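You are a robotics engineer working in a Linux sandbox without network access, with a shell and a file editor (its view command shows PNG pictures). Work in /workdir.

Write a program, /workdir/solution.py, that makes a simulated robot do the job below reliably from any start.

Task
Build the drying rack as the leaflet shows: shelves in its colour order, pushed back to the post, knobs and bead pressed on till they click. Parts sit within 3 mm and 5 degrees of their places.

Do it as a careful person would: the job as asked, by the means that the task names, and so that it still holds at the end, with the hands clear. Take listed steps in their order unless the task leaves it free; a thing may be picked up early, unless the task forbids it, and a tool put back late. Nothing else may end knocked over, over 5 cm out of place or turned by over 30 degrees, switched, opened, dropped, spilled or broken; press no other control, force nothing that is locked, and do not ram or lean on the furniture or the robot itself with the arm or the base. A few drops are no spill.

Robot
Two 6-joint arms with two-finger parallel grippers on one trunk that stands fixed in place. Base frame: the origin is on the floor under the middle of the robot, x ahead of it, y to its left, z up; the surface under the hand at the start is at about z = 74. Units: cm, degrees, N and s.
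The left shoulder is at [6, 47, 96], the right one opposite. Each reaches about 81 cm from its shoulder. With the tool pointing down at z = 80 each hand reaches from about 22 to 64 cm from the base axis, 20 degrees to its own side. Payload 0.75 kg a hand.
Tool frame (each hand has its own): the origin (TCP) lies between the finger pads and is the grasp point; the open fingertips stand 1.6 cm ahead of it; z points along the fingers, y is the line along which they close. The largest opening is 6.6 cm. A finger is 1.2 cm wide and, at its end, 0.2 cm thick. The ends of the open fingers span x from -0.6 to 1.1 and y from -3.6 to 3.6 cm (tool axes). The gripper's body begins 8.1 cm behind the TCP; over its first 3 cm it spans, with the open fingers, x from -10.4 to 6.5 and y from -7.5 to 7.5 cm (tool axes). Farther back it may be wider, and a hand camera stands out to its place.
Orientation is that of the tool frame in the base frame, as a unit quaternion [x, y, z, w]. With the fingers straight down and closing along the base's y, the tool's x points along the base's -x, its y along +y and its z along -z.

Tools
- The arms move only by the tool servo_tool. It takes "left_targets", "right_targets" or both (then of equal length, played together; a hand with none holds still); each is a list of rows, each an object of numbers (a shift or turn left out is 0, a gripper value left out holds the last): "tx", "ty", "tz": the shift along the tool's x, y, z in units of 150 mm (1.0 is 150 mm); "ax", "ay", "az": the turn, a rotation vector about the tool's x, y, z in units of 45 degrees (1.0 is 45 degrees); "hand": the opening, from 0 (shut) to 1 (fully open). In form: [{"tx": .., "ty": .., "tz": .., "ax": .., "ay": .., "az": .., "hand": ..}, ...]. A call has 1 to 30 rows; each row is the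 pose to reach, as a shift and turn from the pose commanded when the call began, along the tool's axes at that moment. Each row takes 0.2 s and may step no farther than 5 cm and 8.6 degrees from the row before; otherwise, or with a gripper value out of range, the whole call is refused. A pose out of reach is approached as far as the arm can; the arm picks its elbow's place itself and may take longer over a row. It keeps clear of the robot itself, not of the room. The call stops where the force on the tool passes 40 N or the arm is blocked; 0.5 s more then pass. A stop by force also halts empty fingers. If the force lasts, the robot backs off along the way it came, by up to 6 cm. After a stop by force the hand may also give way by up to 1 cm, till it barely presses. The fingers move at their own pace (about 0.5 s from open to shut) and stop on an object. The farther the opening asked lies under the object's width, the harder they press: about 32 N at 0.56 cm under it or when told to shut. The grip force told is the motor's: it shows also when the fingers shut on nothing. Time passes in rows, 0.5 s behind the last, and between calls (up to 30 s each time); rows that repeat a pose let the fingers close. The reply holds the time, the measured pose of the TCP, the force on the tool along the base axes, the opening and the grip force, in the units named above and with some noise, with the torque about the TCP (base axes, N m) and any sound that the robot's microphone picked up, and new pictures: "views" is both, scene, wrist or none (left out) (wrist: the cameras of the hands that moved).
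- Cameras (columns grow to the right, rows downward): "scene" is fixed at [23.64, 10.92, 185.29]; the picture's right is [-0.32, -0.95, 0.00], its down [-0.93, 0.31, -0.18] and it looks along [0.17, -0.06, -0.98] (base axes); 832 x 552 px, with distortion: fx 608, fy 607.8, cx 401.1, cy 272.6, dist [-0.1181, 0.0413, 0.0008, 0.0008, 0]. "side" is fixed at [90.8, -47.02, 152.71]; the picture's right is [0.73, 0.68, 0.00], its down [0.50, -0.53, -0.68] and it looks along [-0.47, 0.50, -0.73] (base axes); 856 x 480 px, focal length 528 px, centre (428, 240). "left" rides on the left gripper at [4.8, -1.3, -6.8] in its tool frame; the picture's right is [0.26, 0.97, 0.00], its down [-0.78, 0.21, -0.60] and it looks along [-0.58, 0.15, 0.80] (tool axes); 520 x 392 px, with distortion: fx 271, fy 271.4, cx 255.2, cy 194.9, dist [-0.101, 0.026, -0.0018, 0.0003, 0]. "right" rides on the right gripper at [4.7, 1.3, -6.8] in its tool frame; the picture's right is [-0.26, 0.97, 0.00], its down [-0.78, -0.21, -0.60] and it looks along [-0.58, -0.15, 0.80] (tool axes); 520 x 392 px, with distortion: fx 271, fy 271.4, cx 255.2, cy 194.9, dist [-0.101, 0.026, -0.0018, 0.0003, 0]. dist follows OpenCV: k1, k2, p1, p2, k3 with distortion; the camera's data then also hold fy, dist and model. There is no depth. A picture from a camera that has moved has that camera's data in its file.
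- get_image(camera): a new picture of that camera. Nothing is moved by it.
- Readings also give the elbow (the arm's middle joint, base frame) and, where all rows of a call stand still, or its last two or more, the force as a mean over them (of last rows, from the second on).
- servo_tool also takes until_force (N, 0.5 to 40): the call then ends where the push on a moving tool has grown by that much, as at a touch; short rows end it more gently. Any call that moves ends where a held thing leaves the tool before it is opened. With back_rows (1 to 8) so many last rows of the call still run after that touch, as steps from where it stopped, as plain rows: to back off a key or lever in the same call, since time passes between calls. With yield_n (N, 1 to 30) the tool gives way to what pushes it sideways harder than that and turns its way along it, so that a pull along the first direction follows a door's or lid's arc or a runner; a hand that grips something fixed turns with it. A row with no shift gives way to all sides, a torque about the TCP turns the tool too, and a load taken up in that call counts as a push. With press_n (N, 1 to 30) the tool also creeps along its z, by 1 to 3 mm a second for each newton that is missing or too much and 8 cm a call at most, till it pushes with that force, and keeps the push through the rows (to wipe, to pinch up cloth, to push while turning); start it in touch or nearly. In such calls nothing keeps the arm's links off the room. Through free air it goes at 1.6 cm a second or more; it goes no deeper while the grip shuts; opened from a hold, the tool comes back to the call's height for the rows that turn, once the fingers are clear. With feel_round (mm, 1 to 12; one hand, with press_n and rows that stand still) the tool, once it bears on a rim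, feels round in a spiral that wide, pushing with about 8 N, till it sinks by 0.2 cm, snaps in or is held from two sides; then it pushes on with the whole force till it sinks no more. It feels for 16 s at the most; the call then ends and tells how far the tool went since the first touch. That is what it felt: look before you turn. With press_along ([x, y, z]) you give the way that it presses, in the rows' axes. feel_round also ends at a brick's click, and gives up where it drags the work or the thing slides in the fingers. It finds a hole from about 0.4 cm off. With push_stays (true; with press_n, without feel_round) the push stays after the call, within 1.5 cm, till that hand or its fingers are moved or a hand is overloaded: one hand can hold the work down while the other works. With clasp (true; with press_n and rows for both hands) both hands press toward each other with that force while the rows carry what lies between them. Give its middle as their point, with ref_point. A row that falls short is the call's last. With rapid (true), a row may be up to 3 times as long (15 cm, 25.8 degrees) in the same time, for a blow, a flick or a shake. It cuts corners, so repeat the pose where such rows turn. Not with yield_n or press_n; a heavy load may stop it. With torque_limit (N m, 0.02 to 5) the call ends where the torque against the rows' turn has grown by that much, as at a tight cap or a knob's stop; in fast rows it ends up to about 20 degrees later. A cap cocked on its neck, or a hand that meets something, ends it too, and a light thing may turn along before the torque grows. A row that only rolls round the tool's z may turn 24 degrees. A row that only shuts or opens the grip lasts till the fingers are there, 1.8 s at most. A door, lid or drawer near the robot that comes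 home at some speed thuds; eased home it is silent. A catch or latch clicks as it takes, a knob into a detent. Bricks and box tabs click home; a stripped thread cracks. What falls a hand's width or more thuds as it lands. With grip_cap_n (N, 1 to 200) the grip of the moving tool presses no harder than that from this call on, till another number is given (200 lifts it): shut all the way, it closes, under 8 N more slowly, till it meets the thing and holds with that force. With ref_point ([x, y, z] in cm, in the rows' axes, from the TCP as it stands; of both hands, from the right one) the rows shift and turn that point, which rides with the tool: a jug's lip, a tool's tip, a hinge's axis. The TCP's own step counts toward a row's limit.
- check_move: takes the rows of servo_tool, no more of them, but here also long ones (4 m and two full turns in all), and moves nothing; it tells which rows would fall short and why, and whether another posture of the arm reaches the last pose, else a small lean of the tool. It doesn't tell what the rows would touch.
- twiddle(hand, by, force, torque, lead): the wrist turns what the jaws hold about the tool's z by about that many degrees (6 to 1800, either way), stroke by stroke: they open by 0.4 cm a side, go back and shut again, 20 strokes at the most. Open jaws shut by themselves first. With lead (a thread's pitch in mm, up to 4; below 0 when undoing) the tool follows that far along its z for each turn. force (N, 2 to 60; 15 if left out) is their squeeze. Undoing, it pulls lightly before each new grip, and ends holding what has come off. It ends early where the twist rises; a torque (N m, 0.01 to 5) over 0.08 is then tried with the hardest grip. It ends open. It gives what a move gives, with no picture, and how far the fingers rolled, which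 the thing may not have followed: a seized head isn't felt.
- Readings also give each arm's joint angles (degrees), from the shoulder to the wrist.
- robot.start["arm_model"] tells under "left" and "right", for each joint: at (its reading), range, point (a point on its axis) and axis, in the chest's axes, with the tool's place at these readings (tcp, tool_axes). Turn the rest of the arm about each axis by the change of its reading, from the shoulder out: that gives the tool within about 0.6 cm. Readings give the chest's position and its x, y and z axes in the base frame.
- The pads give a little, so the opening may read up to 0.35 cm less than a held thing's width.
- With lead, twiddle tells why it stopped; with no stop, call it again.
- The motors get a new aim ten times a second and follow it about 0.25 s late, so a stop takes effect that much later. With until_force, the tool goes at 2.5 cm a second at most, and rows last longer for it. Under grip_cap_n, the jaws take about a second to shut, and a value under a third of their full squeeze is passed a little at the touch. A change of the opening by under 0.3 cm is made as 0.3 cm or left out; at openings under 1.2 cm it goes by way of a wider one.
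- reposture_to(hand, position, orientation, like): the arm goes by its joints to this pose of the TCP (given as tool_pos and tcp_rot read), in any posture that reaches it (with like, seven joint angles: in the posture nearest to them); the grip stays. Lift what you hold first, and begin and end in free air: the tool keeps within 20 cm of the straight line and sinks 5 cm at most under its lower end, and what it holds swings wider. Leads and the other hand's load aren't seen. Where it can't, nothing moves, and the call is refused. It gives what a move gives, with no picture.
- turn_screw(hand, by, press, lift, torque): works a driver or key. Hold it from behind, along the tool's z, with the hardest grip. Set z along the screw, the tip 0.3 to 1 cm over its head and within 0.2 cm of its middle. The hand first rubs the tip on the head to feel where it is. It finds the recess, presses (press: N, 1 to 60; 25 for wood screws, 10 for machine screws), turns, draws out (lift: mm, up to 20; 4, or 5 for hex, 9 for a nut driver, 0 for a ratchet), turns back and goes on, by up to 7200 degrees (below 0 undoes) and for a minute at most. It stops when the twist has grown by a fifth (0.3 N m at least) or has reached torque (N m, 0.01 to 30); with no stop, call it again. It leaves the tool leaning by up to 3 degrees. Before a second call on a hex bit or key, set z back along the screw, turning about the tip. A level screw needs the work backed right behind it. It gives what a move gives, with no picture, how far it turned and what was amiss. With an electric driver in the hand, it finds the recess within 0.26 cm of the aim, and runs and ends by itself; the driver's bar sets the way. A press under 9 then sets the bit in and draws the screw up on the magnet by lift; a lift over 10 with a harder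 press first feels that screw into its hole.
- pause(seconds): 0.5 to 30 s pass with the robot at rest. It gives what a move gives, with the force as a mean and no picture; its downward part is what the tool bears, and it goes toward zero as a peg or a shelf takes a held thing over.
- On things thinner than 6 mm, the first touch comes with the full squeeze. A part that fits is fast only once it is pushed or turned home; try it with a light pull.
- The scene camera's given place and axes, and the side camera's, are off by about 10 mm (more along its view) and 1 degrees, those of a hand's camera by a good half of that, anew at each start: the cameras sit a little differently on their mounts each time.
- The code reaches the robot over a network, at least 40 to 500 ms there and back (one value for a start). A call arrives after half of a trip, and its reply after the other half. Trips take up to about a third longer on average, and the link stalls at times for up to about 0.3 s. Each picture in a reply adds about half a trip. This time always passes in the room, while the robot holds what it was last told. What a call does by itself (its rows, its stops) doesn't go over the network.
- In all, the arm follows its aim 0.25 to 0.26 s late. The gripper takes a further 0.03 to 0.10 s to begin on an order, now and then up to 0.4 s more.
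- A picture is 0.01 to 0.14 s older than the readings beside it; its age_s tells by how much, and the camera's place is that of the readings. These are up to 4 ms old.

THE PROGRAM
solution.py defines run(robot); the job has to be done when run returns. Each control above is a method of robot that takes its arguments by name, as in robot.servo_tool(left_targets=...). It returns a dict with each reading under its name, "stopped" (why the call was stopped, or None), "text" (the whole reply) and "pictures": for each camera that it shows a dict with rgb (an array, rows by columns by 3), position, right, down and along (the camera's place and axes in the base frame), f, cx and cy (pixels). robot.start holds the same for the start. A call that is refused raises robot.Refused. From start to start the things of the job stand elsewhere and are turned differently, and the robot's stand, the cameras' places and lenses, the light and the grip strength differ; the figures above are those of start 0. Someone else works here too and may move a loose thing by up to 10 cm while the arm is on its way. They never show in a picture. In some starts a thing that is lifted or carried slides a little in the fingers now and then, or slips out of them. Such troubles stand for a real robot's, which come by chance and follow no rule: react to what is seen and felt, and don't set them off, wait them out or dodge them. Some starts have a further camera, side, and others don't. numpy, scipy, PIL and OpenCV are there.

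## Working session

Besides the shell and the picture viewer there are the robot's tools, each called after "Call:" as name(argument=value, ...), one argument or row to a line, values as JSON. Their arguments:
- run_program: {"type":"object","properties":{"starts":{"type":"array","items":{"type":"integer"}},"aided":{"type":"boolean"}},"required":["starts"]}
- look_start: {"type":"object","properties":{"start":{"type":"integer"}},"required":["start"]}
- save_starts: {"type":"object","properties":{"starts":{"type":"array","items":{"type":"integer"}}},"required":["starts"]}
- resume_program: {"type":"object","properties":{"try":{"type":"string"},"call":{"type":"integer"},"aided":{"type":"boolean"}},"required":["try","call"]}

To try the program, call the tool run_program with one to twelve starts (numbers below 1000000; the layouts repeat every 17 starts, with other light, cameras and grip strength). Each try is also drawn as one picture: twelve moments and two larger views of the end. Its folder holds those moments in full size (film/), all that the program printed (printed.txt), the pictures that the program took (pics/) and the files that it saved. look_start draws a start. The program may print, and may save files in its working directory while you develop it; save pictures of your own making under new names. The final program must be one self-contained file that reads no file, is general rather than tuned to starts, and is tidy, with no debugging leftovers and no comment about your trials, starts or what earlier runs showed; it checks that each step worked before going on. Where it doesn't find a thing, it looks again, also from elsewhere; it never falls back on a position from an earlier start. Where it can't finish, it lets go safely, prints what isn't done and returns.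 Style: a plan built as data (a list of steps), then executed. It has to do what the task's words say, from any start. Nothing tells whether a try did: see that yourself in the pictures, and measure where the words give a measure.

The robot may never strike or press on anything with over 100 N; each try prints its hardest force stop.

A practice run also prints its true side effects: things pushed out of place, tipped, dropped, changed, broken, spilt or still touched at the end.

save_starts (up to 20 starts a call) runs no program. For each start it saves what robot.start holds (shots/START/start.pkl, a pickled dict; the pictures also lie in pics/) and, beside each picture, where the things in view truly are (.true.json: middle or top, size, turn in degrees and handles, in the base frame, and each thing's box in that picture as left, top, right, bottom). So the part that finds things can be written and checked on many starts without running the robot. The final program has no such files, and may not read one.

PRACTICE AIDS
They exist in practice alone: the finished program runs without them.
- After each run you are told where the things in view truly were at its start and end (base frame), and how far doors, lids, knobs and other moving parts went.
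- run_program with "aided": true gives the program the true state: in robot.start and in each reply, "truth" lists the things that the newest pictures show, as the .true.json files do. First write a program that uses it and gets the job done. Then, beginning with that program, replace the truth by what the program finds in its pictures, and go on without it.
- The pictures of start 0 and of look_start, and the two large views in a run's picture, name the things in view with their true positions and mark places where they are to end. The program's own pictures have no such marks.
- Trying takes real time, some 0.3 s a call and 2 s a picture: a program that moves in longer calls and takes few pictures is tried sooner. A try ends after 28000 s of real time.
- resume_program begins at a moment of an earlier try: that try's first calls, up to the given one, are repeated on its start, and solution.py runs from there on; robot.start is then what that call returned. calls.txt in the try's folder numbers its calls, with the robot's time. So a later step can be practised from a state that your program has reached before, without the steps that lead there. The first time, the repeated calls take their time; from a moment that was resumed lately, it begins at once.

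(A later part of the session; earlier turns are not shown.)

```bash
cd /workdir; sed -n 300,545p src/m_rack.py
```

```text
            hand, tip = self.touch("base", BASE_FRONT, way)
            tool = self.arms.tool(hand)
            self.arms.creep(hand, moved(tool, apply(site, BASE_FRONT) - apply(tool, tip)), tip, 0.25, 0.3)
            self.belief.local["base"] = moved(site, (apply(self.arms.tool(hand), tip) - apply(site, BASE_FRONT)) * [1, 1, 0])
            self.belief.loosen("base", spread((0.5, 0.3, 0.02), (0.1, 0.1, 2.5)))
            self.draw_back(hand, way)
            if not self.eyes.look(hand, "base"):
                raise Missing("base")
        raise Trouble("the base did not come to its site")

    # Parts that go into a seat

    def seated(self, name, short=0.0):
        """The part's pose in the room when it is so far short of its seat."""
        seat = self.seats[name]
        return self.belief.pose(seat.parent) @ seat.before(short)

    def way(self, name):
        seat = self.seats[name]
        return self.belief.pose(seat.parent)[:3, :3] @ seat.way

    def focus(self, hold, gate):
        """Have the eyes mind the part's nose, and the mouth that it has to find."""
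        name, seat = hold.name, self.seats[hold.name]
        back = inv(self.in_rack(seat.parent))
        rack = {other: back @ self.in_rack(other) for other in self.things() if self.belief.rides(other, "base")}
        self.eyes.mind("mouth", seat.parent, rack, gate.middle, gate.reach, (0.1, 0.1, 0.05))
        self.eyes.mind("nose", name, {name: np.eye(4)}, apply(inv(hold.put), seat.nose), 3.5, 0.015)

    def nose(self, hold):
        """The part's nose in the tool's frame."""
        return apply(self.belief.pose("nose", hold.hand) @ inv(hold.put), self.seats[hold.name].nose)

    def tool_for(self, hold, short, aside=(0, 0)):
        """The tool's pose when the part is so far short of its seat, with its nose a little beside its way.

        A part that already runs through one opening is swung about it. It also swings in the
        fingers then, which the tool follows only a little way.
        """
        seat, way = self.seats[hold.name], self.way(hold.name)
        T, step = self.belief.pose("mouth") @ seat.before(short), self.across(hold.name) @ aside
        depth = seat.gates[0].short - short
        tool = inv(self.belief.pose("nose", hold.hand))
        if len(seat.gates) == 1 or depth <= 4:
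            return moved(T, step) @ hold.put @ tool
        pivot, pads = apply(T, seat.nose) - way * depth, FINGERTIP - 0.7 * EZ
        swung = rotvec((inv(tool) @ hold.take @ hold.grip.tool)[:3, :3])[1]
        tool = tool @ pose(pads, about(1, swung - np.clip(swung, -8 * DEG, 8 * DEG))) @ pose(-pads)
        return pose(pivot, rot(np.cross(way, step) / depth)) @ pose(-pivot) @ T @ hold.put @ tool

    def across(self, name):
        """Two directions across a part's way in; the second is upward if the way is level."""
        return frame((0, 0, 0), self.way(name), (0.1, 0.1, 1))[:3, :2]

    def is_level(self, name):
        return abs(self.way(name)[2]) < 0.5

    def sway(self, name):
        """How far the rack's top has given way to a part, beyond the play of its joints."""
        parent = self.seats[name].parent
        given = self.belief.pose(parent) - self.belief.pose("base") @ self.in_rack(parent)
        return max(0.0, self.way(name) @ given[:3, 3] - SWAY)

    def short(self, hold):
        """How far the part's nose is short of its seat."""
        seat = self.seats[hold.name]
        home = apply(self.belief.pose("mouth") @ seat.pose, seat.nose)
        return float(self.way(hold.name) @ (home - apply(self.arms.tool(hold.hand), self.nose(hold))))

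    def beside(self, hold, aside=(0, 0)):
        """How far the part's nose is beside where it is wanted."""
        return norm(self.arms.miss(hold.hand, self.tool_for(hold, self.short(hold), aside), self.nose(hold)))

    def fetch(self, name, hands=tuple(SIDE), more=()):
        """Take a part such that it can go into its seat; where one hold will not do, set it down in between."""
        def path():
            return [self.seated(name, d) for d in self.seats[name].shorts()]

        for hold in list(self.holds.values()):
            if hold.name == name and self.suit(hold, path(), more):
                return hold
            self.put_aside(hold)
        self.locate(name)
        for _ in range(6):
            hold, spot = self.choose(name, path(), hands, more)
            stuck = self.placed(name)
            self.take(hold)
            (self.draw_out if stuck else self.lift)(hold)
            if spot is None:
                return hold
            self.set_down(hold, spot)
        raise Trouble("the %s cannot be taken as it has to be" % name)

    def draw_out(self, hold):
        """Draw a held part out of its seat along its own line, as it is."""
        name, seat, T = hold.name, self.seats[hold.name], self.belief.pose(hold.name)
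        axis = T[:3, :3] @ (seat.way @ seat.pose[:3, :3])
        homes = self.seated(name), self.belief.pose("base") @ self.in_rack(name)
        out = seat.shorts()[-1] - min(self.way(name) @ (home - T)[:3, 3] for home in homes)
        goal = moved(self.arms.tool(hold.hand), -axis * np.sign(axis @ self.way(name)) * max(out, 0))
        self.arms.line(hold.hand, goal, 0.7, free=False)

    def bring(self, hold):
        """Carry the part before its seat, and tell which cameras look on."""
        name, hand, seat = hold.name, hold.hand, self.seats[hold.name]
        self.focus(hold, seat.gates[0])
        poses, cameras = [self.tool_for(hold, d) for d in seat.shorts()], [hand]
        parent, opening = self.belief.pose(seat.parent), self.arms.opening[hand]
        sweep = self.sweep(hand, poses + [backed(poses[0], HOVER), moved(poses[-1], EZ * 5)], opening + SPARE)
        loads = KINDS[name].boxes.at([T @ self.belief.local[name] for T in poses])
        way = self.belief.pose("base")[:3, :3] @ seat.sight_way
        if self.watch(OTHER[hand], apply(parent, seat.sights), 19, way, [sweep, loads],
                      [self.sweep(hand, poses[3:4], opening)], self.misses[name][-2:]):
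            cameras.append(OTHER[hand])
        else:
            self.make_way(hand, poses)
        if seat.slides:
            above = moved(poses[-1], EZ * max(0.0, PLATFORM + 3 - self.seated(name)[2, 3]))
            self.travel(hand, moved(above, -self.way(name) * 1.5))
            self.sight(hold, [hand])
            self.arms.line(hand, moved(self.tool_for(hold, seat.shorts()[-1]), EZ * 1.5), 1.5)
        else:
            self.travel(hand, poses[-1])
        self.engaged = hold
        self.sight(hold, cameras, "base", details=["mouth"])
        return cameras

    def marks(self, name, *more):
        """The things that show where a part's seat is; they may have been nudged."""
        marks = list(dict.fromkeys([*more, self.seats[name].parent]))
        for mark in marks:
            self.belief.loosen(mark, NUDGED[mark.split()[-1]])
        if name == "bead":
            self.belief.assume("yoke", "rod", self.seats["rod"].before(0.1), spread((0.2, 50, 50), 50))
        return marks

    def sight(self, hold, cameras, *more, details=()):
        """See how the part lies to its seat."""
        name = hold.name
        marks = self.marks(name, *more)
        details = [*details, *["nose"] * bool(KINDS[name].shape.radius > 7 and name != "yoke" and "shelf" not in name)]
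        self.belief.loosen(name, self.eyes.in_fingers(name, spread((0.015, 0.005, 0.015), (0.1, 0.3, 0.1))))
        looks = [self.eyes.verdicts(camera, *marks, name, *details) for camera in cameras]
        trace("nose", self, hold)
        if not any(look[name] for look in looks):
            raise Trouble("the %s cannot be seen in the fingers" % name)
        gone = [mark for mark in marks if {look[mark] for look in looks} - {None} == {False}]
        if more and marks[-1] in gone:
            raise Missing(gone[0])

    def along(self, hold, shorts, aside=(0, 0), free=False):
        """Take the part through points of its way in."""
        poses, way = [self.tool_for(hold, d, aside) for d in shorts], self.way(hold.name)
        point = self.nose(hold) if self.is_level(hold.name) else None
        path = self.arms.readings(hold.hand, poses, point, None if self.seats[hold.name].slides else way)
        self.arms.run(hold.hand, path, free=free)

    def wiggle(self, hold, gate, aside, turned):
        """Move the nose about where it is held up, pressing lightly, and on a firm rim harder toward the end."""
        name, hand = hold.name, hold.hand
        way, nose, middle = self.way(name), self.nose(hold), self.tool_for(hold, self.short(hold), aside)
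        radii = np.insert(WIGGLE, -2, [0.24] * 10 * gate.firm)
        crosswise = name == "rod" and self.short(hold) < gate.short - 0.5
        circles = np.array([radius * heading((2.4 if crosswise else 0.95) * k + turned)[:2] for k, radius in enumerate(radii)])
        path = self.arms.readings(hand, moved(middle, circles @ self.across(name).T), nose, way)
        newtons = np.maximum(1.6, np.linspace(-2, 4.5, len(path)) * gate.firm)
        self.arms.run(hand, path + np.outer(newtons, self.arms.strained(hand, path[0], nose, way)), free=False)
        self.belief.loosen(name, self.eyes.in_fingers(name, spread((0.03, 0.005, 0.03), (0.1, 0.8, 0.1))))

    def aim(self, hold, gate, aside, cameras):
        """Draw the nose back and bring it to the brink of an opening, until it is seen to stand before it."""
        brink = gate.short + (0.6 if self.is_level(hold.name) else 1.0)
        for _ in range(3):
            self.along(hold, np.r_[np.arange(self.short(hold), brink + STROKE[0], 0.7)[1:], brink + STROKE], aside, free=True)
            self.sight(hold, cameras)
            if self.beside(hold, aside) < 0.25 and self.short(hold) > gate.short + 0.1:
                break

    def advance(self, hold, gate, short, aside, cameras):
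        """Take the part on along its way in; False if something holds it up."""
        for attempt, over in enumerate((0, 0.15, 0.4, 0.7)):
            before = self.short(hold)
            aim = short - over * (before < gate.short - 0.35)
            self.along(hold, np.linspace(before, aim, 6 if before - short < 1.5 else 9)[1:], aside, hold.name == "rod" and not attempt)
            for _ in range(0 if gate.firm else 2 if gate.give else 1):
                lag = self.short(hold) - gate.short + gate.give
                if lag > 0.12:
                    aim -= min(lag, 0.6) + 0.1
                    self.along(hold, np.linspace(self.short(hold), aim, 5)[1:], aside)
            trace("nose", self, hold)
            if self.short(hold) > short + 0.25 and gate.firm:
                self.belief.loosen(hold.name, self.eyes.in_fingers(hold.name, PIVOTED))
            self.sight(hold, cameras)
            if self.short(hold) < short + 0.25:
                return True
            if attempt or abs(self.short(hold) - gate.short) < 0.2 or self.sway(hold.name) > 0.4:
                self.wiggle(hold, gate, aside, 2.4 * attempt)
                trace("note", "wiggled")
                self.sight(hold, cameras)
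                if self.short(hold) < short + 0.25:
                    return True
                if self.short(hold) > gate.short - (0.35 if attempt else 0.1) or self.sway(hold.name) > 0.6:
                    return False
        return self.short(hold) < short + 0.6

    def feel_rim(self, hold, gate, camera):
        """A nose that is held up by a rim tells how high the rim is, which a camera cannot tell from how far it is."""
        belief, seat = self.belief, self.seats[hold.name]
        error = self.short(hold) - gate.short
        if 0.12 < error < 0.45:
            sight = unit(belief.pose(camera + " camera", seat.parent)[:3, 3] - gate.middle)
            belief.loosen("mouth", np.pad(np.outer(sight, sight) + 0.3 * np.outer(seat.way, seat.way), (0, 3)) * error ** 2)
            row = seat.way @ lever(belief.pose(hold.hand, "mouth")[:3, :3] @ self.nose(hold)
                                   + (belief.pose(hold.hand, "mouth") - belief.pose("nose", "mouth"))[:3, 3])[:3]
            belief.learn("mouth", "nose", np.outer(row, row) / 0.06 ** 2, row * error / 0.06 ** 2)
            trace("note", "rim %.2f -> %.2f" % (error, self.short(hold) - gate.short))

    def insert(self, hold, cameras):
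        """Take the part in by sight; where its nose meets a rim, it is drawn back and tried a little aside."""
        for number, gate in enumerate(self.seats[hold.name].gates):
            if number:
                self.focus(hold, gate)
                self.sight(hold, cameras, details=["mouth"])
            misses = self.misses[hold.name]
            for aside in pecks(PECK_RADII[len(misses) % len(PECK_RADII)]) + (0, SAG * self.is_level(hold.name)):
                trace("note", "peck %s %.1f %s mouth %s" % (hold.name, gate.short, aside, self.belief.local["mouth"][:3, 3]))
                self.aim(hold, gate, aside, cameras)
                if self.sway(hold.name) > 0.7:
                    raise Missing("base", "has been pushed away")
                inside = (all(self.advance(hold, gate, short, aside, cameras) for short in gate.stops)
                          or self.short(hold) < min(gate.stops[-1] + 1.0, gate.short - 0.6))
                if inside and (not is_small(hold.name) or self.beside(hold) < 0.35):
                    break
                if gate.firm:
                    self.feel_rim(hold, gate, cameras[-1])
                    if self.space(hold.hand, hold.grip.width, alone=True).room([self.arms.posture(hold.hand)])[0] < -0.2:
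                        raise Trouble("the %s has turned in the fingers" % hold.name)
            else:
                misses.append(self.belief.pose(cameras[-1] + " camera")[:3, 3])
                raise Trouble("the %s does not go in" % hold.name)
        if self.sway(hold.name) > 0.2:
            self.along(hold, self.short(hold) + np.linspace(0, min(self.sway(hold.name) + 0.2, 1.0), 6)[1:])
            self.sight(hold, cameras)

    def leave(self, hold, cameras, pressed=False):
        """Let go of a part in its seat, and see how it sits. Under a pressed part the seat has given way, and comes back."""
```

```bash
cd /workdir; cat src/h_arms.py; cat src/n_job.py
```

```text
# ------------------------------------------------------------ moving the arms

STIFFNESS = np.array([130.0, 210.0, 220.0, 80.0, 120.0, 20.0]) * 100
PLAY = np.array([0.11, 1.05, 0.33, 0.12, 0.14, 0.14]) * DEG
JITTER = np.array([0.06, 0.08, 0.12, 0.11, 0.14, 0.14]) * DEG
LOCK, STRETCHED = 1.4 * DEG, 11.3 * DEG
FINGERTIP = np.array([0.38, 0, TIP])


class Trouble(Exception):
    """A step did not go as it should; it may be tried again."""


class Lead:
    """How far one arm's command is ahead of its joints.

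    Friction holds a joint until the command leads it by its play. Lead and play are learnt from each free move.
    """

    def __init__(self):
        self.now, self.play = np.zeros(6), PLAY.copy()
        self.cov = np.zeros((6, 2, 2))
        self.cov[:, 1, 1] = (0.2 * PLAY) ** 2
        self.forget()

    def forget(self):
        self.now = np.zeros(6)
        self.cov[:, 0, 0], self.cov[:, 0, 1], self.cov[:, 1, 0] = (0.7 * DEG) ** 2, 0, 0

    def commands(self, q, targets, take_up):
        """The commands that take the joints through the targets, and the way each joint goes last."""
        lead, way, commands = np.clip(self.now, -1.4 * self.play, 1.4 * self.play), np.zeros(6), []
        if all(abs(target[1] - q[1]) < 0.012 * DEG for target in targets):
            lead[1] = np.clip(lead[1], -0.3 * DEG, 0.3 * DEG)
        for target in targets:
            moves = np.abs(target - q) > 0.012 * DEG
            way = np.where(moves, np.sign(target - q), way)
            before, lead = lead, np.where(moves, way * self.play, lead)
            if take_up and abs(lead[1] - before[1]) > 0.8 * DEG:
                commands.append(q + before + 0.85 * (lead - before))
            q = np.where(moves, target, q)
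            commands.append(q + lead)
        return commands, way

    def learn(self, way, travel):
        self.cov[:, 0, 0] += (0.02 * DEG) ** 2 + (0.008 * norm(travel)) ** 2
        self.cov[:, 1, 1] += (min(0.1 * norm(travel), 0.12) * PLAY) ** 2
        for j in np.flatnonzero(way):
            row = np.array([1.0, -way[j]])
            error = way[j] * self.play[j] - self.now[j]
            variance = row @ self.cov[j] @ row + JITTER[j] ** 2 * (1 + 20 * norm(travel))
            gain = self.cov[j] @ row / max(variance, error ** 2 / 6)
            change = gain * error
            self.cov[j] -= np.outer(gain, row @ self.cov[j])
            self.now[j] += change[0]
            self.play[j] = np.clip(self.play[j] + change[1], 0.5 * PLAY[j], 1.6 * PLAY[j])


class Arms:
    """Both arms, told where the tool is truly to be."""

    def __init__(self, robot, belief):
        self.robot, self.belief = robot, belief
        self.lead = {hand: Lead() for hand in SIDE}
        self.opening, self.clicks = {}, 0
        self.read(robot.start)

    def listen(self, reply):
        self.clicks += any(sound in str(reply.get("heard", "")) for sound in ("snap", "click"))

    def read(self, reply):
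        self.reply = reply
        self.listen(reply)
        for hand in SIDE:
            self.read_tool(hand, tool_of(reply, hand), joints_of(reply, hand))
            self.opening[hand] = reply[hand + "_grip_width"]
        return reply

    def read_tool(self, hand, T, rough):
        q = inverse(hand, T, rough)
        q = rough if q is None or np.abs(q - rough).max() > 1.5 * DEG else q
        if hand in self.belief.joints:
            self.lead[hand].now -= q - self.belief.joints[hand]
        self.belief.arm_moved(hand, q)

    def tool(self, hand):
        return self.belief.pose(hand)

    def posture(self, hand):
        q = inverse(hand, self.tool(hand), self.belief.joints[hand])
        return self.belief.joints[hand] if q is None else q

    def play(self, targets, openings=None, free=True, hold=1):
        """Take the joints of one or both arms through target readings in one call, then hold for some rows."""
        arguments, rapid, ways = {}, False, {}
        before = dict(self.belief.joints)
        for hand, path in targets.items():
            lead = self.lead[hand]
            commands, ways[hand] = lead.commands(before[hand], path, len(targets) == 1 and len(path) < 14)
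            commands += commands[-1:] * hold
            poses = [forward(hand, q) for q in [before[hand] + lead.now] + commands]
            rapid |= any(cm > 4.9 or angle > 8.4 * DEG for cm, angle in map(gap, poses, poses[1:]))
            steps = [inv(poses[0]) @ T for T in poses[1:]]
            rows = [dict(zip(("tx", "ty", "tz", "ax", "ay", "az"), map(float, np.r_[D[:3, 3] / 15, w / (45 * DEG)])))
                    for D, w in zip(steps, unwrapped_turns(steps))]
            if openings and openings.get(hand) is not None:
                rows[0]["hand"] = float(np.clip(openings[hand] / OPEN, 0, 1))
            arguments[hand + "_targets"] = rows
            lead.now = commands[-1] - before[hand]
        if rapid:
            arguments["rapid"] = True
        try:
            reply = self.read(self.robot.servo_tool(**arguments))
        except self.robot.Refused as refusal:
            for hand in targets:
                self.lead[hand].forget()
            raise Trouble("the move was refused: %s" % refusal) from refusal
        hindered = reply["stopped"] or next((reply[key] for key in reply if "out of reach" in key), None)
        for hand in targets:
            if hindered:
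                self.lead[hand].forget()
            elif free:
                self.lead[hand].learn(ways[hand], np.abs(self.belief.joints[hand] - before[hand]))
        if hindered:
            raise Trouble("the move was hindered: %s" % hindered)
        return reply

    def reading(self, hand, T, near):
        q = self.belief.reading_for(hand, T, near)
        if q is None or (q < JOINT_LOW).any() or (q > JOINT_HIGH).any():
            raise Trouble("out of the %s arm's reach" % hand)
        return q

    def readings(self, hand, poses, point=None, axis=None):
        """The joint readings for tool poses.

        If only a point of the tool has to be exact, or an axis through it, the tool rather leans
        a little than stir the stiff shoulder.
        """
        found = [self.belief.joints[hand]]
        for T in poses:
            found.append(self.reading(hand, T, found[-1]))
        turns = [found[0][1] - q[1] for q in found[1:]]
        if point is not None and np.abs(turns).max() * max(math.sin(found[0][2] - STRETCHED), 0.3) < LOCK:
            weights = np.eye(6)
            weights[3:, 3:] = 4 * np.eye(3) if axis is None else 8 * np.eye(3) - 7 * np.outer(axis, axis)
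            for q, back in zip(found[1:], turns):
                wanted = forward(hand, q)
                rows = weights @ lever(wanted[:3, :3] @ point)
                q[1] += back
                for _ in range(3):
                    J = np.delete(rows @ jacobian(hand, q), 1, 1)
                    q += np.insert(np.linalg.lstsq(J, rows @ offset(forward(hand, q), wanted), rcond=None)[0], 1, 0)
        return found[1:]

    def follow(self, hand, postures, opening=None, pace=1.0):
        """Go through postures by straight joint moves, easing into and out of each."""
        path = []
        for a, b in zip(postures, postures[1:]):
            poses = forward(hand, np.linspace(a, b, 7))
            cm, angle = 6 * np.max(list(map(gap, poses, poses[1:])), axis=0)
            count = int(max(cm / 5.0, angle / (11 * DEG), np.abs(b - a).max() / (12 * DEG)) / pace) + 2
            t = np.arange(1, count + 1) / count
            path += [a + (b - a) * k for k in t - 0.08 * np.sin(2 * np.pi * t)]
        path = [self.reading(hand, forward(hand, q), q) for q in path]
        self.run(hand, path, opening, hold=2)

    def run(self, hand, path, opening=None, free=True, hold=1):
        """Play target readings, in as many calls as they need."""
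        parts = np.array_split(np.array(path), (len(path) - 1) // 27 + 1)
        for k, part in enumerate(parts):
            last = k == len(parts) - 1
            self.play({hand: list(part)}, {hand: opening}, free and last, hold * last)

    def line(self, hand, goal, step=2.0, opening=None, free=True, point=None):
        """Take the tool straight to a pose, so many cm a row."""
        start = self.tool(hand)
        cm, angle = gap(start, goal)
        count = int(max(cm / step, angle / (6 * DEG))) + 1
        poses = [blend(start, goal, (k + 1) / count) for k in range(count)]
        self.run(hand, self.readings(hand, poses, point), opening, free)

    def miss(self, hand, goal, point):
        """How far a point that rides with the tool is from where it would be at the goal."""
        return apply(goal, point) - apply(self.tool(hand), point)

    def settle(self, hand, goal, point, way, within, tries=3):
        """Correct the tool in free air until a point that rides with it lies on a line along a way."""
        for _ in range(tries):
            miss = self.miss(hand, goal, point)
            if norm(miss - 0.75 * way * (way @ miss)) < within:
                break
            self.line(hand, moved(goal, way * min(0.1, max(0.0, -way @ miss))), point=point)

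    def creep(self, hand, goal, point, step, within):
        """Take a point of the tool to its goal against friction, aiming farther each time that it falls short."""
        aim, way = goal, unit(self.miss(hand, goal, point))
        for _ in range(4):
            self.line(hand, aim, step, free=False, point=point)
            miss = self.miss(hand, goal, point)
            if way @ miss < within:
                break
            aim = moved(aim, miss * min(0.8, 1 / norm(miss)))

    @staticmethod
    def strained(hand, q, point, force):
        """How far the joints' aims have to lead for a point of the tool to press with a force."""
        arm = forward(hand, q)[:3, :3] @ np.asarray(point, float)
        return jacobian(hand, q).T @ np.r_[force, np.cross(arm, force)] / STIFFNESS

    def grip(self, hand, opening):
        """Open or shut the fingers, and tell where they have stopped."""
        row = {"hand": float(np.clip(opening / OPEN, 0, 1))}
        self.read(self.robot.servo_tool(**{hand + "_targets": [row]}))
        return self.opening[hand]


def unwrapped_turns(steps):
    """Rotation vectors of the steps, each as near as may be to the one before."""
    last = np.zeros(3)
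    for D in steps:
        w = rotvec(D[:3, :3])
        other = w * (1 - 2 * np.pi / max(norm(w), 1e-9))
        last = w if norm(w - last) <= norm(other - last) else other
        yield last
# ------------------------------------------------------------------- the job

ATTEMPTS = 10


class Worker(Builder):
    """Carries out steps, and after a trouble gets to where the step can be tried again."""

    def perform(self, step):
        """Try a step until it is done; the last trouble is returned if it cannot be."""
        trouble, self.latest = None, None
        for attempt in range(ATTEMPTS):
            try:
                if trouble:
                    self.recover(trouble, attempt)
                step.action(self, *step.arguments)
                return None
            except Trouble as new:
                trouble = new
                print("%s: %s" % (step.text, trouble))
                trace("trouble", trouble)
        return trouble

    def recover(self, trouble, attempt):
        """Free the hands, and find again what has fallen or been moved. Every third time, start with a new hold."""
        if isinstance(trouble, Missing):
            self.lost.add(trouble.name)
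        if self.latest and attempt > 1:
            self.failed.append(self.latest)
        if attempt > 2:
            self.clutter = Boxes.of()
        for hand in self.free_hands(np.zeros(3)):
            self.venture(self.retreat, hand)
        for hold in list(self.holds.values()):
            self.rescue(hold, hold.name not in SOCKETS and (attempt % 3 == 0 or bool(self.lost - {"base"})))
        if self.lost:
            self.lost.update(self.review())
        for name in sorted(self.lost, key=lambda name: (name not in BOARDS, name != "base")):
            self.find(name)
            self.lost.remove(name)

    def retreat(self, hand):
        """Draw an empty hand back from whatever it is close to."""
        if self.space(hand, self.arms.opening[hand]).room([self.arms.posture(hand)])[0] < 1.0:
            self.arms.grip(hand, self.arms.opening[hand] + 0.6)
            self.arms.line(hand, backed(self.arms.tool(hand), HOVER * 0.75), 1.0, free=False)
        self.arms.grip(hand, OPEN)

    def rescue(self, hold, put_down):
        """See what has become of a held thing, draw it out of its seat, and put it down if that is wanted."""
        name, hand, belief = hold.name, hold.hand, self.belief
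        if name in self.clicked:
            return self.leave(hold, [hand], True)
        gone = self.arms.grip(hand, 0) < min(0.5, hold.grip.width - 0.4)
        if gone or name == "base":
            inside = self.engaged and self.short(hold) < self.seats[name].gates[0].short
            self.engaged = None
            self.let_go(hold, self.seats[name].parent if inside else None)
            self.arms.grip(hand, OPEN)
            self.lost.add(name)
            return
        if self.engaged:
            self.engaged = None
            self.draw_out(hold)
        belief.loosen(name, self.eyes.in_fingers(name, SLIPPED * 2))
        if not self.eyes.look(hand, name) or put_down:
            self.put_aside(hold)

    @staticmethod
    def venture(action, *arguments):
        """Do something that can be done without."""
        try:
            action(*arguments)
        except Trouble as trouble:
            print("while getting clear: %s" % trouble)

    def give_up(self):
        """Let go safely, and take the hands away."""
        for hold in list(self.holds.values()):
            self.venture(self.rescue, hold, True)
        for hand in self.free_hands(np.zeros(3)):
            self.venture(self.retreat, hand)
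            self.venture(self.rest, hand, ASIDE)


@dataclass
class Step:
    text: str
    action: object
    arguments: tuple = ()


PLAN = [
    Step("look over the table", Worker.survey),
    Step("read the leaflet", Worker.take_order),
    Step("set the base straight", Worker.square_base),
    *[Step("fit the " + name, Worker.fit, (name,)) for name in (*PANELS, "post")],
    Step("push the base back", Worker.push_base),
    *[Step("fit the " + name, Worker.fit, (name,)) for name in ("yoke", "rod")],
    Step("press the bead on", Worker.fit_bead),
    Step("make room for the shelves", Worker.push_base),
    *[step for level in range(len(RAILS)) for step in (Step("slide shelf %d in" % (level + 1), Worker.fit_shelf, (level,)),
                                                       Step("press knob %d on" % (level + 1), Worker.fit_knob, (level,)),
                                                       Step("check the rack up to shelf %d" % (level + 1), Worker.check, (level,)))],
    Step("take the hands away", Worker.stand_aside),
]


def run(robot):
    worker = Worker(robot)
    for number, step in enumerate(PLAN):
        if worker.perform(step):
            worker.give_up()
            print("Not done: " + "; ".join(left.text for left in PLAN[number:]))
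            return
    print("The rack is built.")
```

```bash
cd /workdir; cat src/k_hands.py
```

```text
# ------------------------------------------------------- taking and carrying

REST = np.array([30, -18, 112, 0, 80, 0]) * DEG
ASIDE = np.array([88, -16, 112, 0, 80, 0]) * DEG
HOVER = 5.5
SPARE = 1.3
LIFT = 3.0
AWKWARD = 5.0
STRADDLE = {"base": OPEN, "rod": 0.9, "bead": 0.9}
UNSEEN = Boxes.of((26, 60, -80, 80, TABLE, 96), (60, 100, -45, 45, TABLE, 101))
FLAT = spread((50, 50, 0.03), (0.1, 0.1, 500))


@dataclass
class Hold:
    """How a thing is taken: by which hand and grip, turned how where it lies and where it goes."""
    name: str
    hand: str
    grip: Grip
    take: np.ndarray
    put: np.ndarray
    origin: np.ndarray = None


def backed(T, cm):
    return T @ shift(z=-cm)


def lifted(T):
    return [T, moved(T, EZ * LIFT)]


def pecks(radius):
    """Where to try an opening: at its middle, then round about."""
    return np.array([(0, 0)] * 2 + [radius * heading(k * 0.8 * np.pi + 9 * radius)[:2] for k in range(5)])


def pokes(way, opening):
    """Poses in which the fingers push at the origin along a way, and their foremost points. Open ones have to be square to it."""
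    tools = np.array([frame((0, 0, 0), math.sin(tilt) * heading(swing) - math.cos(tilt) * EZ, flip * heading(swing + np.pi / 2))
                      for tilt in np.r_[0:20:5, 20:61:10] * DEG for flip in (1, -1)
                      for swing in math.atan2(way[1], way[0]) + np.arange(24) * 15 * DEG])
    tools = tools[(tools[:, :3, 2] @ way > 0.05) & (np.abs(tools[:, :3, 1] @ way) < (0.1 if opening else 0.4))]
    tips = FINGERTIP + np.outer(np.clip(1.5 * tools[:, :3, 0] @ way, -0.49, 0.49), EX)
    tools[:, :3, 3] = -np.einsum("nij,nj->ni", tools[:, :3, :3], tips)
    return tools, tips


class Hands:
    """Moves that any step needs: getting about, looking, taking and letting go."""

    def __init__(self, robot):
        self.belief = Belief()
        self.arms = Arms(robot, self.belief)
        self.eyes = Eyes(robot, self.belief, self.arms)
        self.fixed, self.clutter, self.reserved = [FURNITURE, UNSEEN], Boxes.of(), Boxes.of()
        self.holds, self.latest, self.failed = {}, None, []

    def things(self):
        return [name for name in KINDS if name in self.belief.local]

    def boxes(self, name, origin=None):
        return KINDS[name].boxes.at(self.belief.pose(name, origin))

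    def held(self, hand):
        return [name for name in self.things() if self.belief.holder(name) == hand]

    def arm(self, hand):
        return Boxes.join([arm_boxes(hand, self.arms.posture(hand), self.arms.opening[hand])]
                          + [self.boxes(name) for name in self.held(hand)])

    def space(self, hand, opening, touch=(), without=(), more=(), alone=False):
        """What the arm has to keep clear of; alone leaves out the other arm and what either holds."""
        lying = [n for n in self.things() if not self.belief.holder(n) and n not in (*touch, *without)]
        obstacles = self.fixed + [self.clutter] + [self.boxes(n) for n in lying] + list(more) + ([] if alone else [self.arm(OTHER[hand])])
        load = [] if alone else [self.boxes(n, hand) for n in self.held(hand)]
        return Space(hand, opening, obstacles, [self.boxes(n) for n in touch], Boxes.join(load) if load else None)

    def go(self, hand, q, opening=None):
        """Take the arm to a posture along a clear route."""
        if q is None:
            raise Trouble("out of the %s arm's reach" % hand)
        start = self.arms.posture(hand)
        if joint_way(start, q) < 0.5 and opening is None:
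            return
        width = max(self.arms.opening[hand], opening or 0)

        def plan():
            apart = arm_boxes(hand, q, width).room(self.arm(OTHER[hand])).min() > 0.8
            return self.space(hand, width).route(start, q) if apart else None

        route = plan()
        if route is None and not self.held(OTHER[hand]) and not self.resting(OTHER[hand]):
            self.rest(OTHER[hand])
            route = plan()
        if route is None:
            raise NoWay("no clear way for the %s arm" % hand)
        self.arms.follow(hand, route, opening, 0.8 if self.held(hand) else 1.2)

    def travel(self, hand, goal, opening=None):
        self.go(hand, posture(hand, goal), opening)

    def rest(self, hand, where=REST):
        self.go(hand, where * [-SIDE[hand], 1, 1, 1, 1, 1])

    def resting(self, hand):
        return any(joint_way(self.arms.posture(hand), q * [-SIDE[hand], 1, 1, 1, 1, 1]) < 4 for q in (REST, ASIDE))

    def sweep(self, hand, poses, opening):
        """The room that an arm takes up at some tool poses."""
        postures = [posture(hand, T) for T in poses]
        return Boxes.join([arm_boxes(hand, q, opening) for q in postures if q is not None])

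    def make_way(self, hand, poses):
        """Put the other arm to rest if it stands where this one is to work."""
        if not self.held(OTHER[hand]) and self.arm(OTHER[hand]).room(self.sweep(hand, poses, OPEN)).min() < 2.5:
            self.rest(OTHER[hand])

    def viewpoints(self, hand, points, far, way=None, avoid=(), screens=(), shun=()):
        """Postures from which the hand's camera sees the points, the best first.

        The first points count most; way is the wanted line of sight, and the longer, the more it is wanted.
        The camera is rather not near the places in shun.
        """
        points = np.reshape(points, (-1, 3))
        middle, mount = points.mean(0), self.belief.local[hand + " camera"]
        outward = math.atan2(*(middle - shoulder(hand))[1::-1])
        sight = mount[:3, :3] @ unit([0, -0.3, 1])
        leans = [(0, 0), (20, 180)] + [(tilt, swing) for tilt in (20, 40, 60) for swing in (-50, -25, 0, 25, 50)]
        tilt, swing, roll, cm = np.array([(*lean, roll, cm) for lean in leans for roll in range(0, 360, 20)
                                          for cm in (far, far * 1.25, far * 1.55)]).T
        R = about(2, outward + swing * DEG) @ about(1, np.pi - tilt * DEG) @ about(2, roll * DEG)
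        found, good = postures_for(hand, pose(middle - R @ mount[:3, 3] - R @ sight * cm[:, None], R))
        costs = 0.5 * strain(found) + joint_way(self.arms.posture(hand), found) / 60 + (cm / far - 1) * 1.5
        costs += 0 if way is None else 6 * (norm(way) - R @ sight @ way)
        costs += sum(3 * np.exp(-np.sum((R @ sight - unit(middle - place)) ** 2, 1) / 0.2) for place in shun)
        found, costs = found[good], costs[good]
        if not len(found):
            return []
        room = self.space(hand, OPEN, more=avoid).room(found)
        blocks = Boxes.join([self.boxes(n) for n in self.things() if n not in BOARDS
                             and self.belief.holder(n) is None] + list(screens))
        good = []
        for cost, q, left in zip(costs, found, room):
            if left >= SAFE_GAP:
                T = forward(hand, q)
                eye = apply(T, mount[:3, 3])
                near = points + unit(eye - points) * 0.6
                hidden = Boxes.join([blocks, finger_boxes(OPEN - 1).at(T), finger_boxes(OPEN).at(T)]).hides(eye, near, -0.05)
                seen = apply(inv(T @ mount), points)
                hidden |= (np.abs(seen[:, :2]) > seen[:, 2:] * [0.85, 0.66]).any(1)
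                lost = np.average(hidden, weights=1 / (1.0 + np.arange(len(points))))
                if lost < 0.6:
                    good.append((cost + 8 * lost, q))
        return [q for _, q in sorted(good, key=lambda item: item[0])]

    def watch(self, hand, *wishes):
        """Take an empty hand's camera to one of its viewpoints; False if there is no such place."""
        for q in [] if self.held(hand) else self.viewpoints(hand, *wishes)[:2]:
            try:
                self.go(hand, q, OPEN)
                return True
            except NoWay:
                continue
        return False

    @staticmethod
    def rate(space, tools):
        """How much each line of tool poses is disliked, without bound if it cannot be had; it is entered at its first."""
        _, across, down = np.moveaxis(tools[..., 0, 2, :3], -1, 0)
        postures, good = line_postures(space.hand, np.concatenate([backed(tools[..., :1, :, :], HOVER * 0.8), tools], -3))
        strains = strain(postures)
        costs = strains[..., 1] + 0.4 * strains.max(-1) + 6 * np.abs(across)
        good = good[..., -1] & (np.abs(across) < 0.5) & (down < -0.4)
        if good.any():
            rooms = space.rooms(postures[good].reshape(-1, 6)).reshape(3, good.sum(), -1).min(2)
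            fingers, body = rooms[0], rooms[1:].min(0)
            costs[good] += 2 * np.maximum(0.1 - fingers, 0) + 12 * np.maximum(-fingers, 0) + 1.2 * np.maximum(1.6 - body, 0) ** 2
            good[good] = (fingers > -0.35) & (body > 0)
        return np.where(good, costs, np.inf)

    def options(self, name, path, hands=tuple(SIDE), more=(), without=()):
        """The ways to hold a thing at path[0] and along the other poses: cost and turn by hand and grip."""
        kind, found = KINDS[name], {}
        opening = min(OPEN, max(grip.width for grip in kind.grips) + SPARE)
        tools = np.array(path) @ (np.array(kind.turns) @ np.array([[grip.tool] for grip in kind.grips]))[:, :, None]
        for hand in hands:
            space = self.space(hand, opening, without=[name, *without], more=more, alone=True)
            space.all = Boxes.join([space.all, kind.boxes.at(path[0])])
            for number, costs in enumerate(self.rate(space, tools)):
                if np.isfinite(costs.min()):
                    grip = kind.grips[number]
                    shun = sum(1.0 + 1.5 * (hold.grip is grip) for hold in self.failed if (hold.name, hold.hand) == (name, hand))
                    found[hand, number] = costs.min() + grip.cost / 2 + shun / 2, kind.turns[costs.argmin()]
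        return found

    def ground(self, points):
        """The height of the table or board under each point."""
        on = [(np.abs(apply(inv(self.belief.pose(n)), points)[..., :2]) < BOARD_HALF).all(-1)
              for n in BOARDS if n in self.belief.local]
        return TABLE + BOARD * np.any(on, axis=0)

    def spots(self, name):
        """Poses in which the thing can be set down, clear of all else and near to either hand."""
        kind, found = KINDS[name], []
        others = Boxes.join([self.boxes(n)[int(n in BOARDS):].columns(1.2 * self.belief.rides(n, "base"))
                             for n in self.things() if not self.belief.rides(n, name)] + [self.clutter, self.reserved])
        grid = np.array([(x, y, 0) for x in np.arange(30, 58, 2.0) for y in np.arange(-50, 51, 2.0)])
        outline = kind.shape.corners - kind.shape.centre
        for rest in kind.rests:
            spins = len(kind.turns) > 4 and abs(rest[2, 2]) > 0.9
            for R in [turn(EZ, a * DEG) @ rest for a in range(0, 1 if spins else 360, 45)]:
                under = self.ground(grid[:, None] + (outline + unit(outline) * 0.8) @ R[:3, :3].T)
                middle = apply(R, kind.shape.centre) * [1, 1, 0]
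                poses = np.array([moved(R, p - middle + EZ * z) for p, z in zip(grid, under[:, 0])])
                room = kind.boxes.at(poses).room(others).reshape(len(poses), -1).min(1)
                costs = np.linalg.norm(grid - [[(40, 16, 0)], [(40, -16, 0)], [(34, 0, 0)]], axis=2) - 6 * room
                costs[:, (room < 0.8) | (np.ptp(under, axis=1) > 0)] = np.inf
                found += [poses[index] for index in set(costs.argmin(1)) if np.isfinite(costs.min())]
        return found

    def choose(self, name, path, hands=tuple(SIDE), more=()):
        """How to take a thing toward path[0], and where to set it down on the way if one hold will not do."""
        corners = apply(self.belief.pose(name), KINDS[name].shape.corners)
        places = [moved(self.belief.pose(name), EZ * np.clip(np.max(self.ground(corners) - corners[:, 2]), 0, BOARD)), None]
        options = [self.options(name, lifted(places[0])), self.options(name, path, hands, more)]

        def best(i, j):
            return min([(options[i][key][0] + options[j][key][0], key) for key in options[i] if key in options[j]],
                       default=(np.inf, None))

        if best(0, 1)[0] > AWKWARD and options[0] and options[1]:
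            places += self.spots(name)
            options += [self.options(name, lifted(T)) for T in places[2:]]
        stops = shortest_path([[best(i, j)[0] + AWKWARD * 0.7 for j in range(len(places))] for i in range(len(places))])
        if stops is None:
            raise Missing(name, "cannot be taken to its place as it lies")
        hand, number = key = best(0, stops[1])[1]
        take, put = options[0][key][1], options[stops[1]][key][1]
        trace("note", "choice %s %s cost %.1f grip %d stops %d" % (name, hand, best(0, stops[1])[0], number, len(stops)))
        return Hold(name, hand, KINDS[name].grips[number], take, put @ inv(take)), places[stops[1]]

    def pinch(self, hold):
        """Bring the fingers to a thing, by sight, and shut them on it."""
        name, hand, arms, width = hold.name, hold.hand, self.arms, hold.grip.width

        def goal():
            return self.belief.pose(name) @ hold.take @ hold.grip.tool

        self.make_way(hand, [goal(), backed(goal(), HOVER)])
        for _ in range(3):
            before = goal()
            self.travel(hand, backed(before, HOVER * 0.8), OPEN)
            if not self.eyes.look(hand, name):
                raise Missing(name)
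            if gap(before, goal())[0] < 1.2 and gap(before, goal())[1] < 10 * DEG:
                break
        arms.line(hand, backed(goal(), 3.0), 0.9, min(OPEN, width + self.spare(name)))
        arms.line(hand, backed(goal(), 1.7), 0.7, point=FINGERTIP)
        arms.settle(hand, backed(goal(), 1.6), FINGERTIP, goal()[:3, 2], 0.1)
        arms.line(hand, goal(), 0.6, free=False, point=FINGERTIP)
        trace("miss", "take", arms.miss(hand, goal(), FINGERTIP))
        if 0.35 < norm(arms.miss(hand, goal(), FINGERTIP)) < 0.8:
            arms.line(hand, goal(), 0.3, free=False, point=FINGERTIP)
        if norm(arms.miss(hand, goal(), FINGERTIP)) > 0.45:
            arms.line(hand, backed(goal(), HOVER * 0.8), free=False)
            self.belief.loosen(name, SHIFTED / 4)
            raise Trouble("the fingers did not get down to the " + name)
        arms.settle(hand, goal(), FINGERTIP, goal()[:3, 2], 0.12, 1)
        found = arms.grip(hand, 0)
        trace("note", "grip %s %.2f for %.2f, force %s" % (name, found, width, arms.reply[hand + "_gripper_force"]))
        if not width - 0.6 < found < width + 0.3:
            arms.grip(hand, width + self.spare(name))
            arms.line(hand, backed(arms.tool(hand), HOVER * 0.8))
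            raise Missing(name, "is not between the fingers as it should be")

    def take(self, hold):
        """Pinch a thing; from now on it rides with the hand."""
        name, self.latest = hold.name, hold
        self.pinch(hold)
        self.holds[name] = hold
        hold.origin = None if self.belief.parent[name] else self.belief.pose(name)
        self.belief.attach(name, hold.hand)
        self.belief.loosen(name, self.eyes.in_fingers(name, spread((0.03, 0.1, 0.03), (1.0, 0.7, 1.0))))
        self.centre_in_fingers(name, inv(hold.take @ hold.grip.tool))

    @staticmethod
    def spare(name):
        return 0.55 if name == "base" else SPARE

    def centre_in_fingers(self, name, planned):
        """Shut fingers have the thing midway between them, with its faces along theirs."""
        belief = self.belief
        now = belief.local[name]
        rows = lever(FINGERTIP - now[:3, 3])
        d = rows @ offset(now, planned)
        information = np.diag([0, 1 / 0.03 ** 2, 0, 1 / (0.8 * DEG) ** 2, 0, 1 / (0.8 * DEG) ** 2])
        belief.learn(belief.parent[name], name, rows.T @ information @ rows, rows.T @ information @ d)

    def lift(self, hold):
        """Raise a thing clear of where it lay, and see how it sits in the fingers."""
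        height = self.belief.pose(hold.name)[2, 3] + LIFT
        for _ in range(3):
            rise = height - self.belief.pose(hold.name)[2, 3]
            if rise < 0.6:
                break
            self.arms.line(hold.hand, moved(self.arms.tool(hold.hand), EZ * rise), 0.8, free=False)
            self.eyes.look(hold.hand, hold.name)

    def set_down(self, hold, place):
        """Put a held thing down on the table or a board, or into its socket."""
        hand = hold.hand

        def goal(high):
            return moved(place @ hold.put @ inv(self.belief.local[hold.name]), EZ * high)

        def lower(high, aside):
            self.arms.line(hand, moved(goal(high), [*aside, 0]), 0.3, free=False)
            return self.eyes.look(hand, hold.name) and self.arms.tool(hand)[2, 3] < goal(high + 0.4)[2, 3]

        self.make_way(hand, [goal(0), goal(LIFT)])
        self.travel(hand, goal(LIFT))
        socket = SOCKETS.get(hold.name, 0.0) * (place[2, 2] > 0.9)
        for aside in np.r_[pecks(0.15), pecks(0.3)]:
            self.eyes.look(hand, hold.name)
            self.arms.line(hand, moved(goal(socket + 0.8), [*aside, 0]), 0.8)
            if not socket:
                self.arms.line(hand, goal(-0.15), 0.3, free=False)
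            if not socket or (lower(socket - 0.7, aside) and lower(0.1, aside)):
                break
            self.arms.line(hand, goal(LIFT), 0.8, free=False)
        else:
            raise Trouble("the %s does not go into its holder" % hold.name)
        self.let_go(hold)
        self.belief.loosen(hold.name, spread(0.3, 5))
        self.belief.assume(None, hold.name, place @ hold.put, FLAT)
        self.arms.grip(hand, OPEN)
        if not self.eyes.look(hand, hold.name):
            raise Missing(hold.name)

    def move_away(self, name):
        """Lay a thing on a free spot near by."""
        T = self.belief.pose(name)
        taking = self.options(name, lifted(T))
        ways = [(taking[key][0] + cost + gap(T, spot)[0] / 10, key, put, spot) for spot in self.spots(name)
                for key, (cost, put) in self.options(name, lifted(spot)).items() if key in taking]
        if not ways:
            raise Missing(name, "cannot be moved out of the way")
        _, (hand, number), put, spot = min(ways, key=lambda way: way[0])
        take = taking[hand, number][1]
        hold = Hold(name, hand, KINDS[name].grips[number], take, put @ inv(take))
        self.take(hold)
        self.lift(hold)
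        self.set_down(hold, spot)

    def suit(self, hold, path, more=()):
        """Turn a held thing, as it truly sits in the fingers, the best way for a path; False if no way will do."""
        turns = np.array(KINDS[hold.name].turns)
        space = self.space(hold.hand, hold.grip.width + SPARE, more=more, alone=True)
        costs = self.rate(space, np.array(path) @ (turns @ inv(self.belief.local[hold.name]))[:, None])
        hold.put = turns[costs.argmin()]
        return np.isfinite(costs.min())

    def put_aside(self, hold):
        """Put a held thing back where it was or into its holder, or else where there is room for it."""
        name = hold.name
        home = self.belief.pose(HOLDERS[name][0]) @ HOLDERS[name][1] if name in HOLDERS else None
        for place in (hold.origin, home, *self.spots(name)):
            if place is not None and self.suit(hold, lifted(place)):
                return self.set_down(hold, place)
        self.rest(hold.hand)
        poses = moved(self.arms.tool(hold.hand), -np.outer(np.arange(0, 30, 0.3), EZ))
        postures, good = line_postures(hold.hand, poses)
        clear = np.logical_and.accumulate(good & (self.space(hold.hand, hold.grip.width).room(postures) > 0))
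        self.arms.line(hold.hand, poses[max(clear.sum() - 1, 0)], 0.8, free=False)
        self.let_go(hold)
        raise Missing(name, "was put down as it hung")

    def touch(self, name, point, way, hands=tuple(SIDE), more=(), depth=0.0):
        """Bring the fingertips along a way to a point of a thing, and so far on; tell the hand and its foremost point."""
        opening = STRADDLE.get(name, 0.0)
        tools, tips = pokes(way, opening)

        def lines(shorts):
            return np.stack([moved(tools, apply(self.belief.pose(name), point) - way * d) for d in shorts], 1)

        riders = [other for other in self.things() if self.belief.rides(other, name)]
        costs = {hand: self.rate(self.space(hand, opening, riders, more=more, alone=True), lines([2.5, 0]))
                 + 0.05 * joint_way(self.arms.posture(hand), postures_for(hand, lines([0])[:, 0])[0])
                 + np.interp(tools[:, :3, 2] @ way, (0, 0.4, 1), (6, 1.2, 0)) for hand in hands if not self.held(hand)}
        hand = min(costs, key=lambda key: costs[key].min(), default=None)
        if not hand or not np.isfinite(costs[hand].min()):
            raise Trouble("no hand can push the " + name)
        best = costs[hand].argmin()
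        start = lines([2.5])[best, 0]
        if len(hands) > 1:
            self.make_way(hand, [start, backed(start, HOVER)])
        self.travel(hand, backed(start, 1.5), OPEN)
        if not self.eyes.look(hand, name):
            raise Missing(name)
        self.arms.grip(hand, opening)
        start, near, end = lines([2.0, 0.7, -depth])[best]
        self.arms.line(hand, start, 0.8)
        self.arms.line(hand, near, 0.6, point=tips[best])
        self.arms.settle(hand, near, tips[best], way, 0.15, 1)
        self.arms.line(hand, end, 0.25, free=False, point=tips[best])
        trace("miss", "poke", self.arms.miss(hand, end, tips[best]))
        return hand, tips[best]

    def draw_back(self, hand, way):
        """Take the fingers away from what they have pushed along a way, and open them."""
        self.arms.line(hand, backed(moved(self.arms.tool(hand), -way * 2.2), 2.0), 0.8, free=False)
        self.arms.grip(hand, OPEN)

    def let_go(self, hold, parent=None):
        """Leave a held thing where it is."""
        del self.holds[hold.name]
        self.belief.attach(hold.name, parent)
        self.belief.loosen(hold.name, spread(0.08, 1.0))
        self.withdraw(hold)

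    def withdraw(self, hold):
        """Open the fingers and draw them back."""
        hand = hold.hand
        self.arms.grip(hand, min(OPEN, hold.grip.width + self.spare(hold.name)))
        self.arms.line(hand, backed(self.arms.tool(hand), HOVER * 0.75), 1.0, free=False)


class NoWay(Trouble):
    """An arm cannot get to where it is wanted."""


class Missing(Trouble):
    """A thing is not where it was thought to be."""

    def __init__(self, name, how="is not where it was"):
        super().__init__("the %s %s" % (name, how))
        self.name = name
```

```bash
cd /workdir; cat dev/y3.py; cat dev/mk.py; cat dev/build.py; cat dev/lg.sh; ls runs | tail -30
```

```text
import sys; sys.path.insert(0,'/workdir/dev')
from devrun import *
def run(robot):
    b,step=resume(robot); k=[short(s) for s in PLAN].index(step); steps(b,PLAN[k:k+1])
"""Join the sources and the logging harness into one file."""
import glob,re,ast,sys
parts=[open('/workdir/src/_head.py').read()]+[open(f).read() for f in sorted(glob.glob('/workdir/src/[a-y]_*.py'))]
s="import sys,types,os,pickle,traceback\n__name__='lib'; lib=sys.modules['lib']=types.ModuleType('lib')\n"+'\n\n\n'.join(p.strip('\n') for p in parts)+'\n'
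d=open('/workdir/dev/devrun.py').read()
cut=lambda a,b:d[d.index(a):d.index(b)]
s+='\nnp.set_printoptions(precision=2,suppress=True,linewidth=200)\nlib.__dict__.update(globals())\n'+cut('class Counted','lib.trace=trace')+cut('def save(','def load(')+cut('def finish','def find_ck')
s+='def run(robot):\n    steps(Worker(begin(robot)),PLAN%s)\n'%(sys.argv[1] if len(sys.argv)>1 else '')
ast.parse(s); open('/workdir/solution.py','w').write(s); print(len(s.split('\n')),'lines')
"""Join the sources into one file, without the tracing."""
import glob,re,ast,sys
parts=[open('/workdir/src/_head.py').read()]+[open(f).read() for f in sorted(glob.glob('/workdir/src/[a-y]_*.py'))]
s='\n\n\n'.join(p.strip('\n') for p in parts)+'\n'
s=s.replace('\n\n\ndef trace(*what):\n    pass','')
s=''.join(l for l in s.splitlines(True) if not re.match(r'\s*trace\(',l))
assert 'trace' not in s, [l for l in s.split('\n') if 'trace' in l]
ast.parse(s); open(sys.argv[1] if len(sys.argv)>1 else '/workdir/solution.py','w').write(s); print(len(s.split('\n')),'lines')
# usage: lg.sh run step-regex next-regex [grep -v pattern]
awk "/STEP $2/{f=1;next} /STEP /{f=0} f" /workdir/runs/$1/log.txt | grep -v "${3:- see }" | sed "s/ sd \[.*//; s/  */ /g; s/\[ /[/g; s/ \]/]/g; s/'//g; s/[()]//g; s/, / /g" | cut -c1-${W:-150}
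044_start87
044_start88
044_start90
044_start94
044_start96
044_start98
045_start103
045_start106
045_start107
045_start108
045_start109
045_start110
045_start112
045_start114
045_start116
045_start117
046_start114
047_start114
048_start119
048_start120
048_start121
048_start122
048_start123
048_start125
048_start128
048_start129
048_start130
048_start131
048_start132
048_start135
```

```bash
cd /workdir; cp -r src src_bak_049pre; cat dev/ed.py; grep -n "in_fingers" -A8 src/i_eyes.py | head -40; grep -n "FINGERTIP - 0.7\|PADS" src/*.py; grep -n "^def pose\|^def about\|^def moved" -A10 src/a_geom.py | head -60; ls runs/048_start128/ck_*post* runs/048_start119/ck_*post* runs/048_start125/ck_*post* runs/045_start109/ck_*post*
```

```text
def sub(p,*pairs):
    p='/workdir/src/'+p; s=open(p).read()
    for a,b in pairs:
        assert a in s,(p,a); s=s.replace(a,b)
    open(p,'w').write(s)
def between(p,a,b,new):
    p='/workdir/src/'+p; s=open(p).read(); i=s.index(a); j=s.index(b,i) if b else len(s)
    open(p,'w').write(s[:i]+new+s[j:])
69:    def in_fingers(self, name, cov):
70-        """The covariance of a held thing's pose that comes of its moving about the fingertips."""
71-        arm = lever(self.belief.local[name][:3, 3] - FINGERTIP)
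72-        return arm @ cov @ arm.T
73-
74-    def verdicts(self, camera, *names):
75-        """Take a picture, and tell for each thing what is seen of it."""
76-        view = self.picture(camera)
77-        return {name: self.see(camera, view, name) for name in names}
--
89:        slack = self.in_fingers(name, SLIPPED) if held else self.slack.get(name, SHIFTED)
90-        (shape, screens), within = self.model(camera, name), name in self.details
91-        cov = doubt + spread(0.06, 0.2 if within else 0.5)
92-        match = fit_shape(view, shape, prior, cov, screens)
93-        if match is None:
94-            return None
95-        across = belief.holder(name) not in (None, camera)
96-        bold = not within and len(match.points) > 35 and not (across and is_small(name))
97-        if bold and match.support < SURE + (0 if across else 0.25 if held else 0.12):
src/m_rack.py:345:        pivot, pads = apply(T, seat.nose) - way * depth, FINGERTIP - 0.7 * EZ
34:def about(axis, angle):
35-    """Rotation matrices about the x (0), y (1) or z (2) axis."""
36-    R, i, j = np.zeros(np.shape(angle) + (3, 3)), (axis + 1) % 3, (axis + 2) % 3
37-    R[..., axis, axis], R[..., j, i], R[..., i, j] = 1, np.sin(angle), -np.sin(angle)
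38-    R[..., i, i] = R[..., j, j] = np.cos(angle)
39-    return R
40-
41-
42:def pose(p=(0, 0, 0), R=np.eye(3)):
43-    T = np.zeros(np.shape(p)[:-1] + (4, 4))
44-    T[..., :3, :3], T[..., :3, 3], T[..., 3, 3] = R, p, 1
45-    return T
46-
47-
48-def shift(x=0.0, y=0.0, z=0.0):
49-    return pose((x, y, z))
50-
51-
52-def turn(axis, angle):
--
64:def moved(T, d):
65-    """The pose shifted along the axes of the frame that it is given in."""
66-    return pose(T[..., :3, 3] + np.asarray(d, float), T[..., :3, :3])
67-
68-
69-def frame(p, z, y):
70-    """The pose at p whose z axis is z and whose y axis is nearest to y."""
71-    z = unit(z)
72-    y = unit(np.asarray(y, float) - z * np.dot(y, z))
73-    return pose(p, np.c_[np.cross(y, z), y, z])
74-
runs/045_start109/ck_138_post.pkl
runs/048_start119/ck_107_post.pkl
runs/048_start125/ck_175_post.pkl
runs/048_start128/ck_110_post.pkl
```

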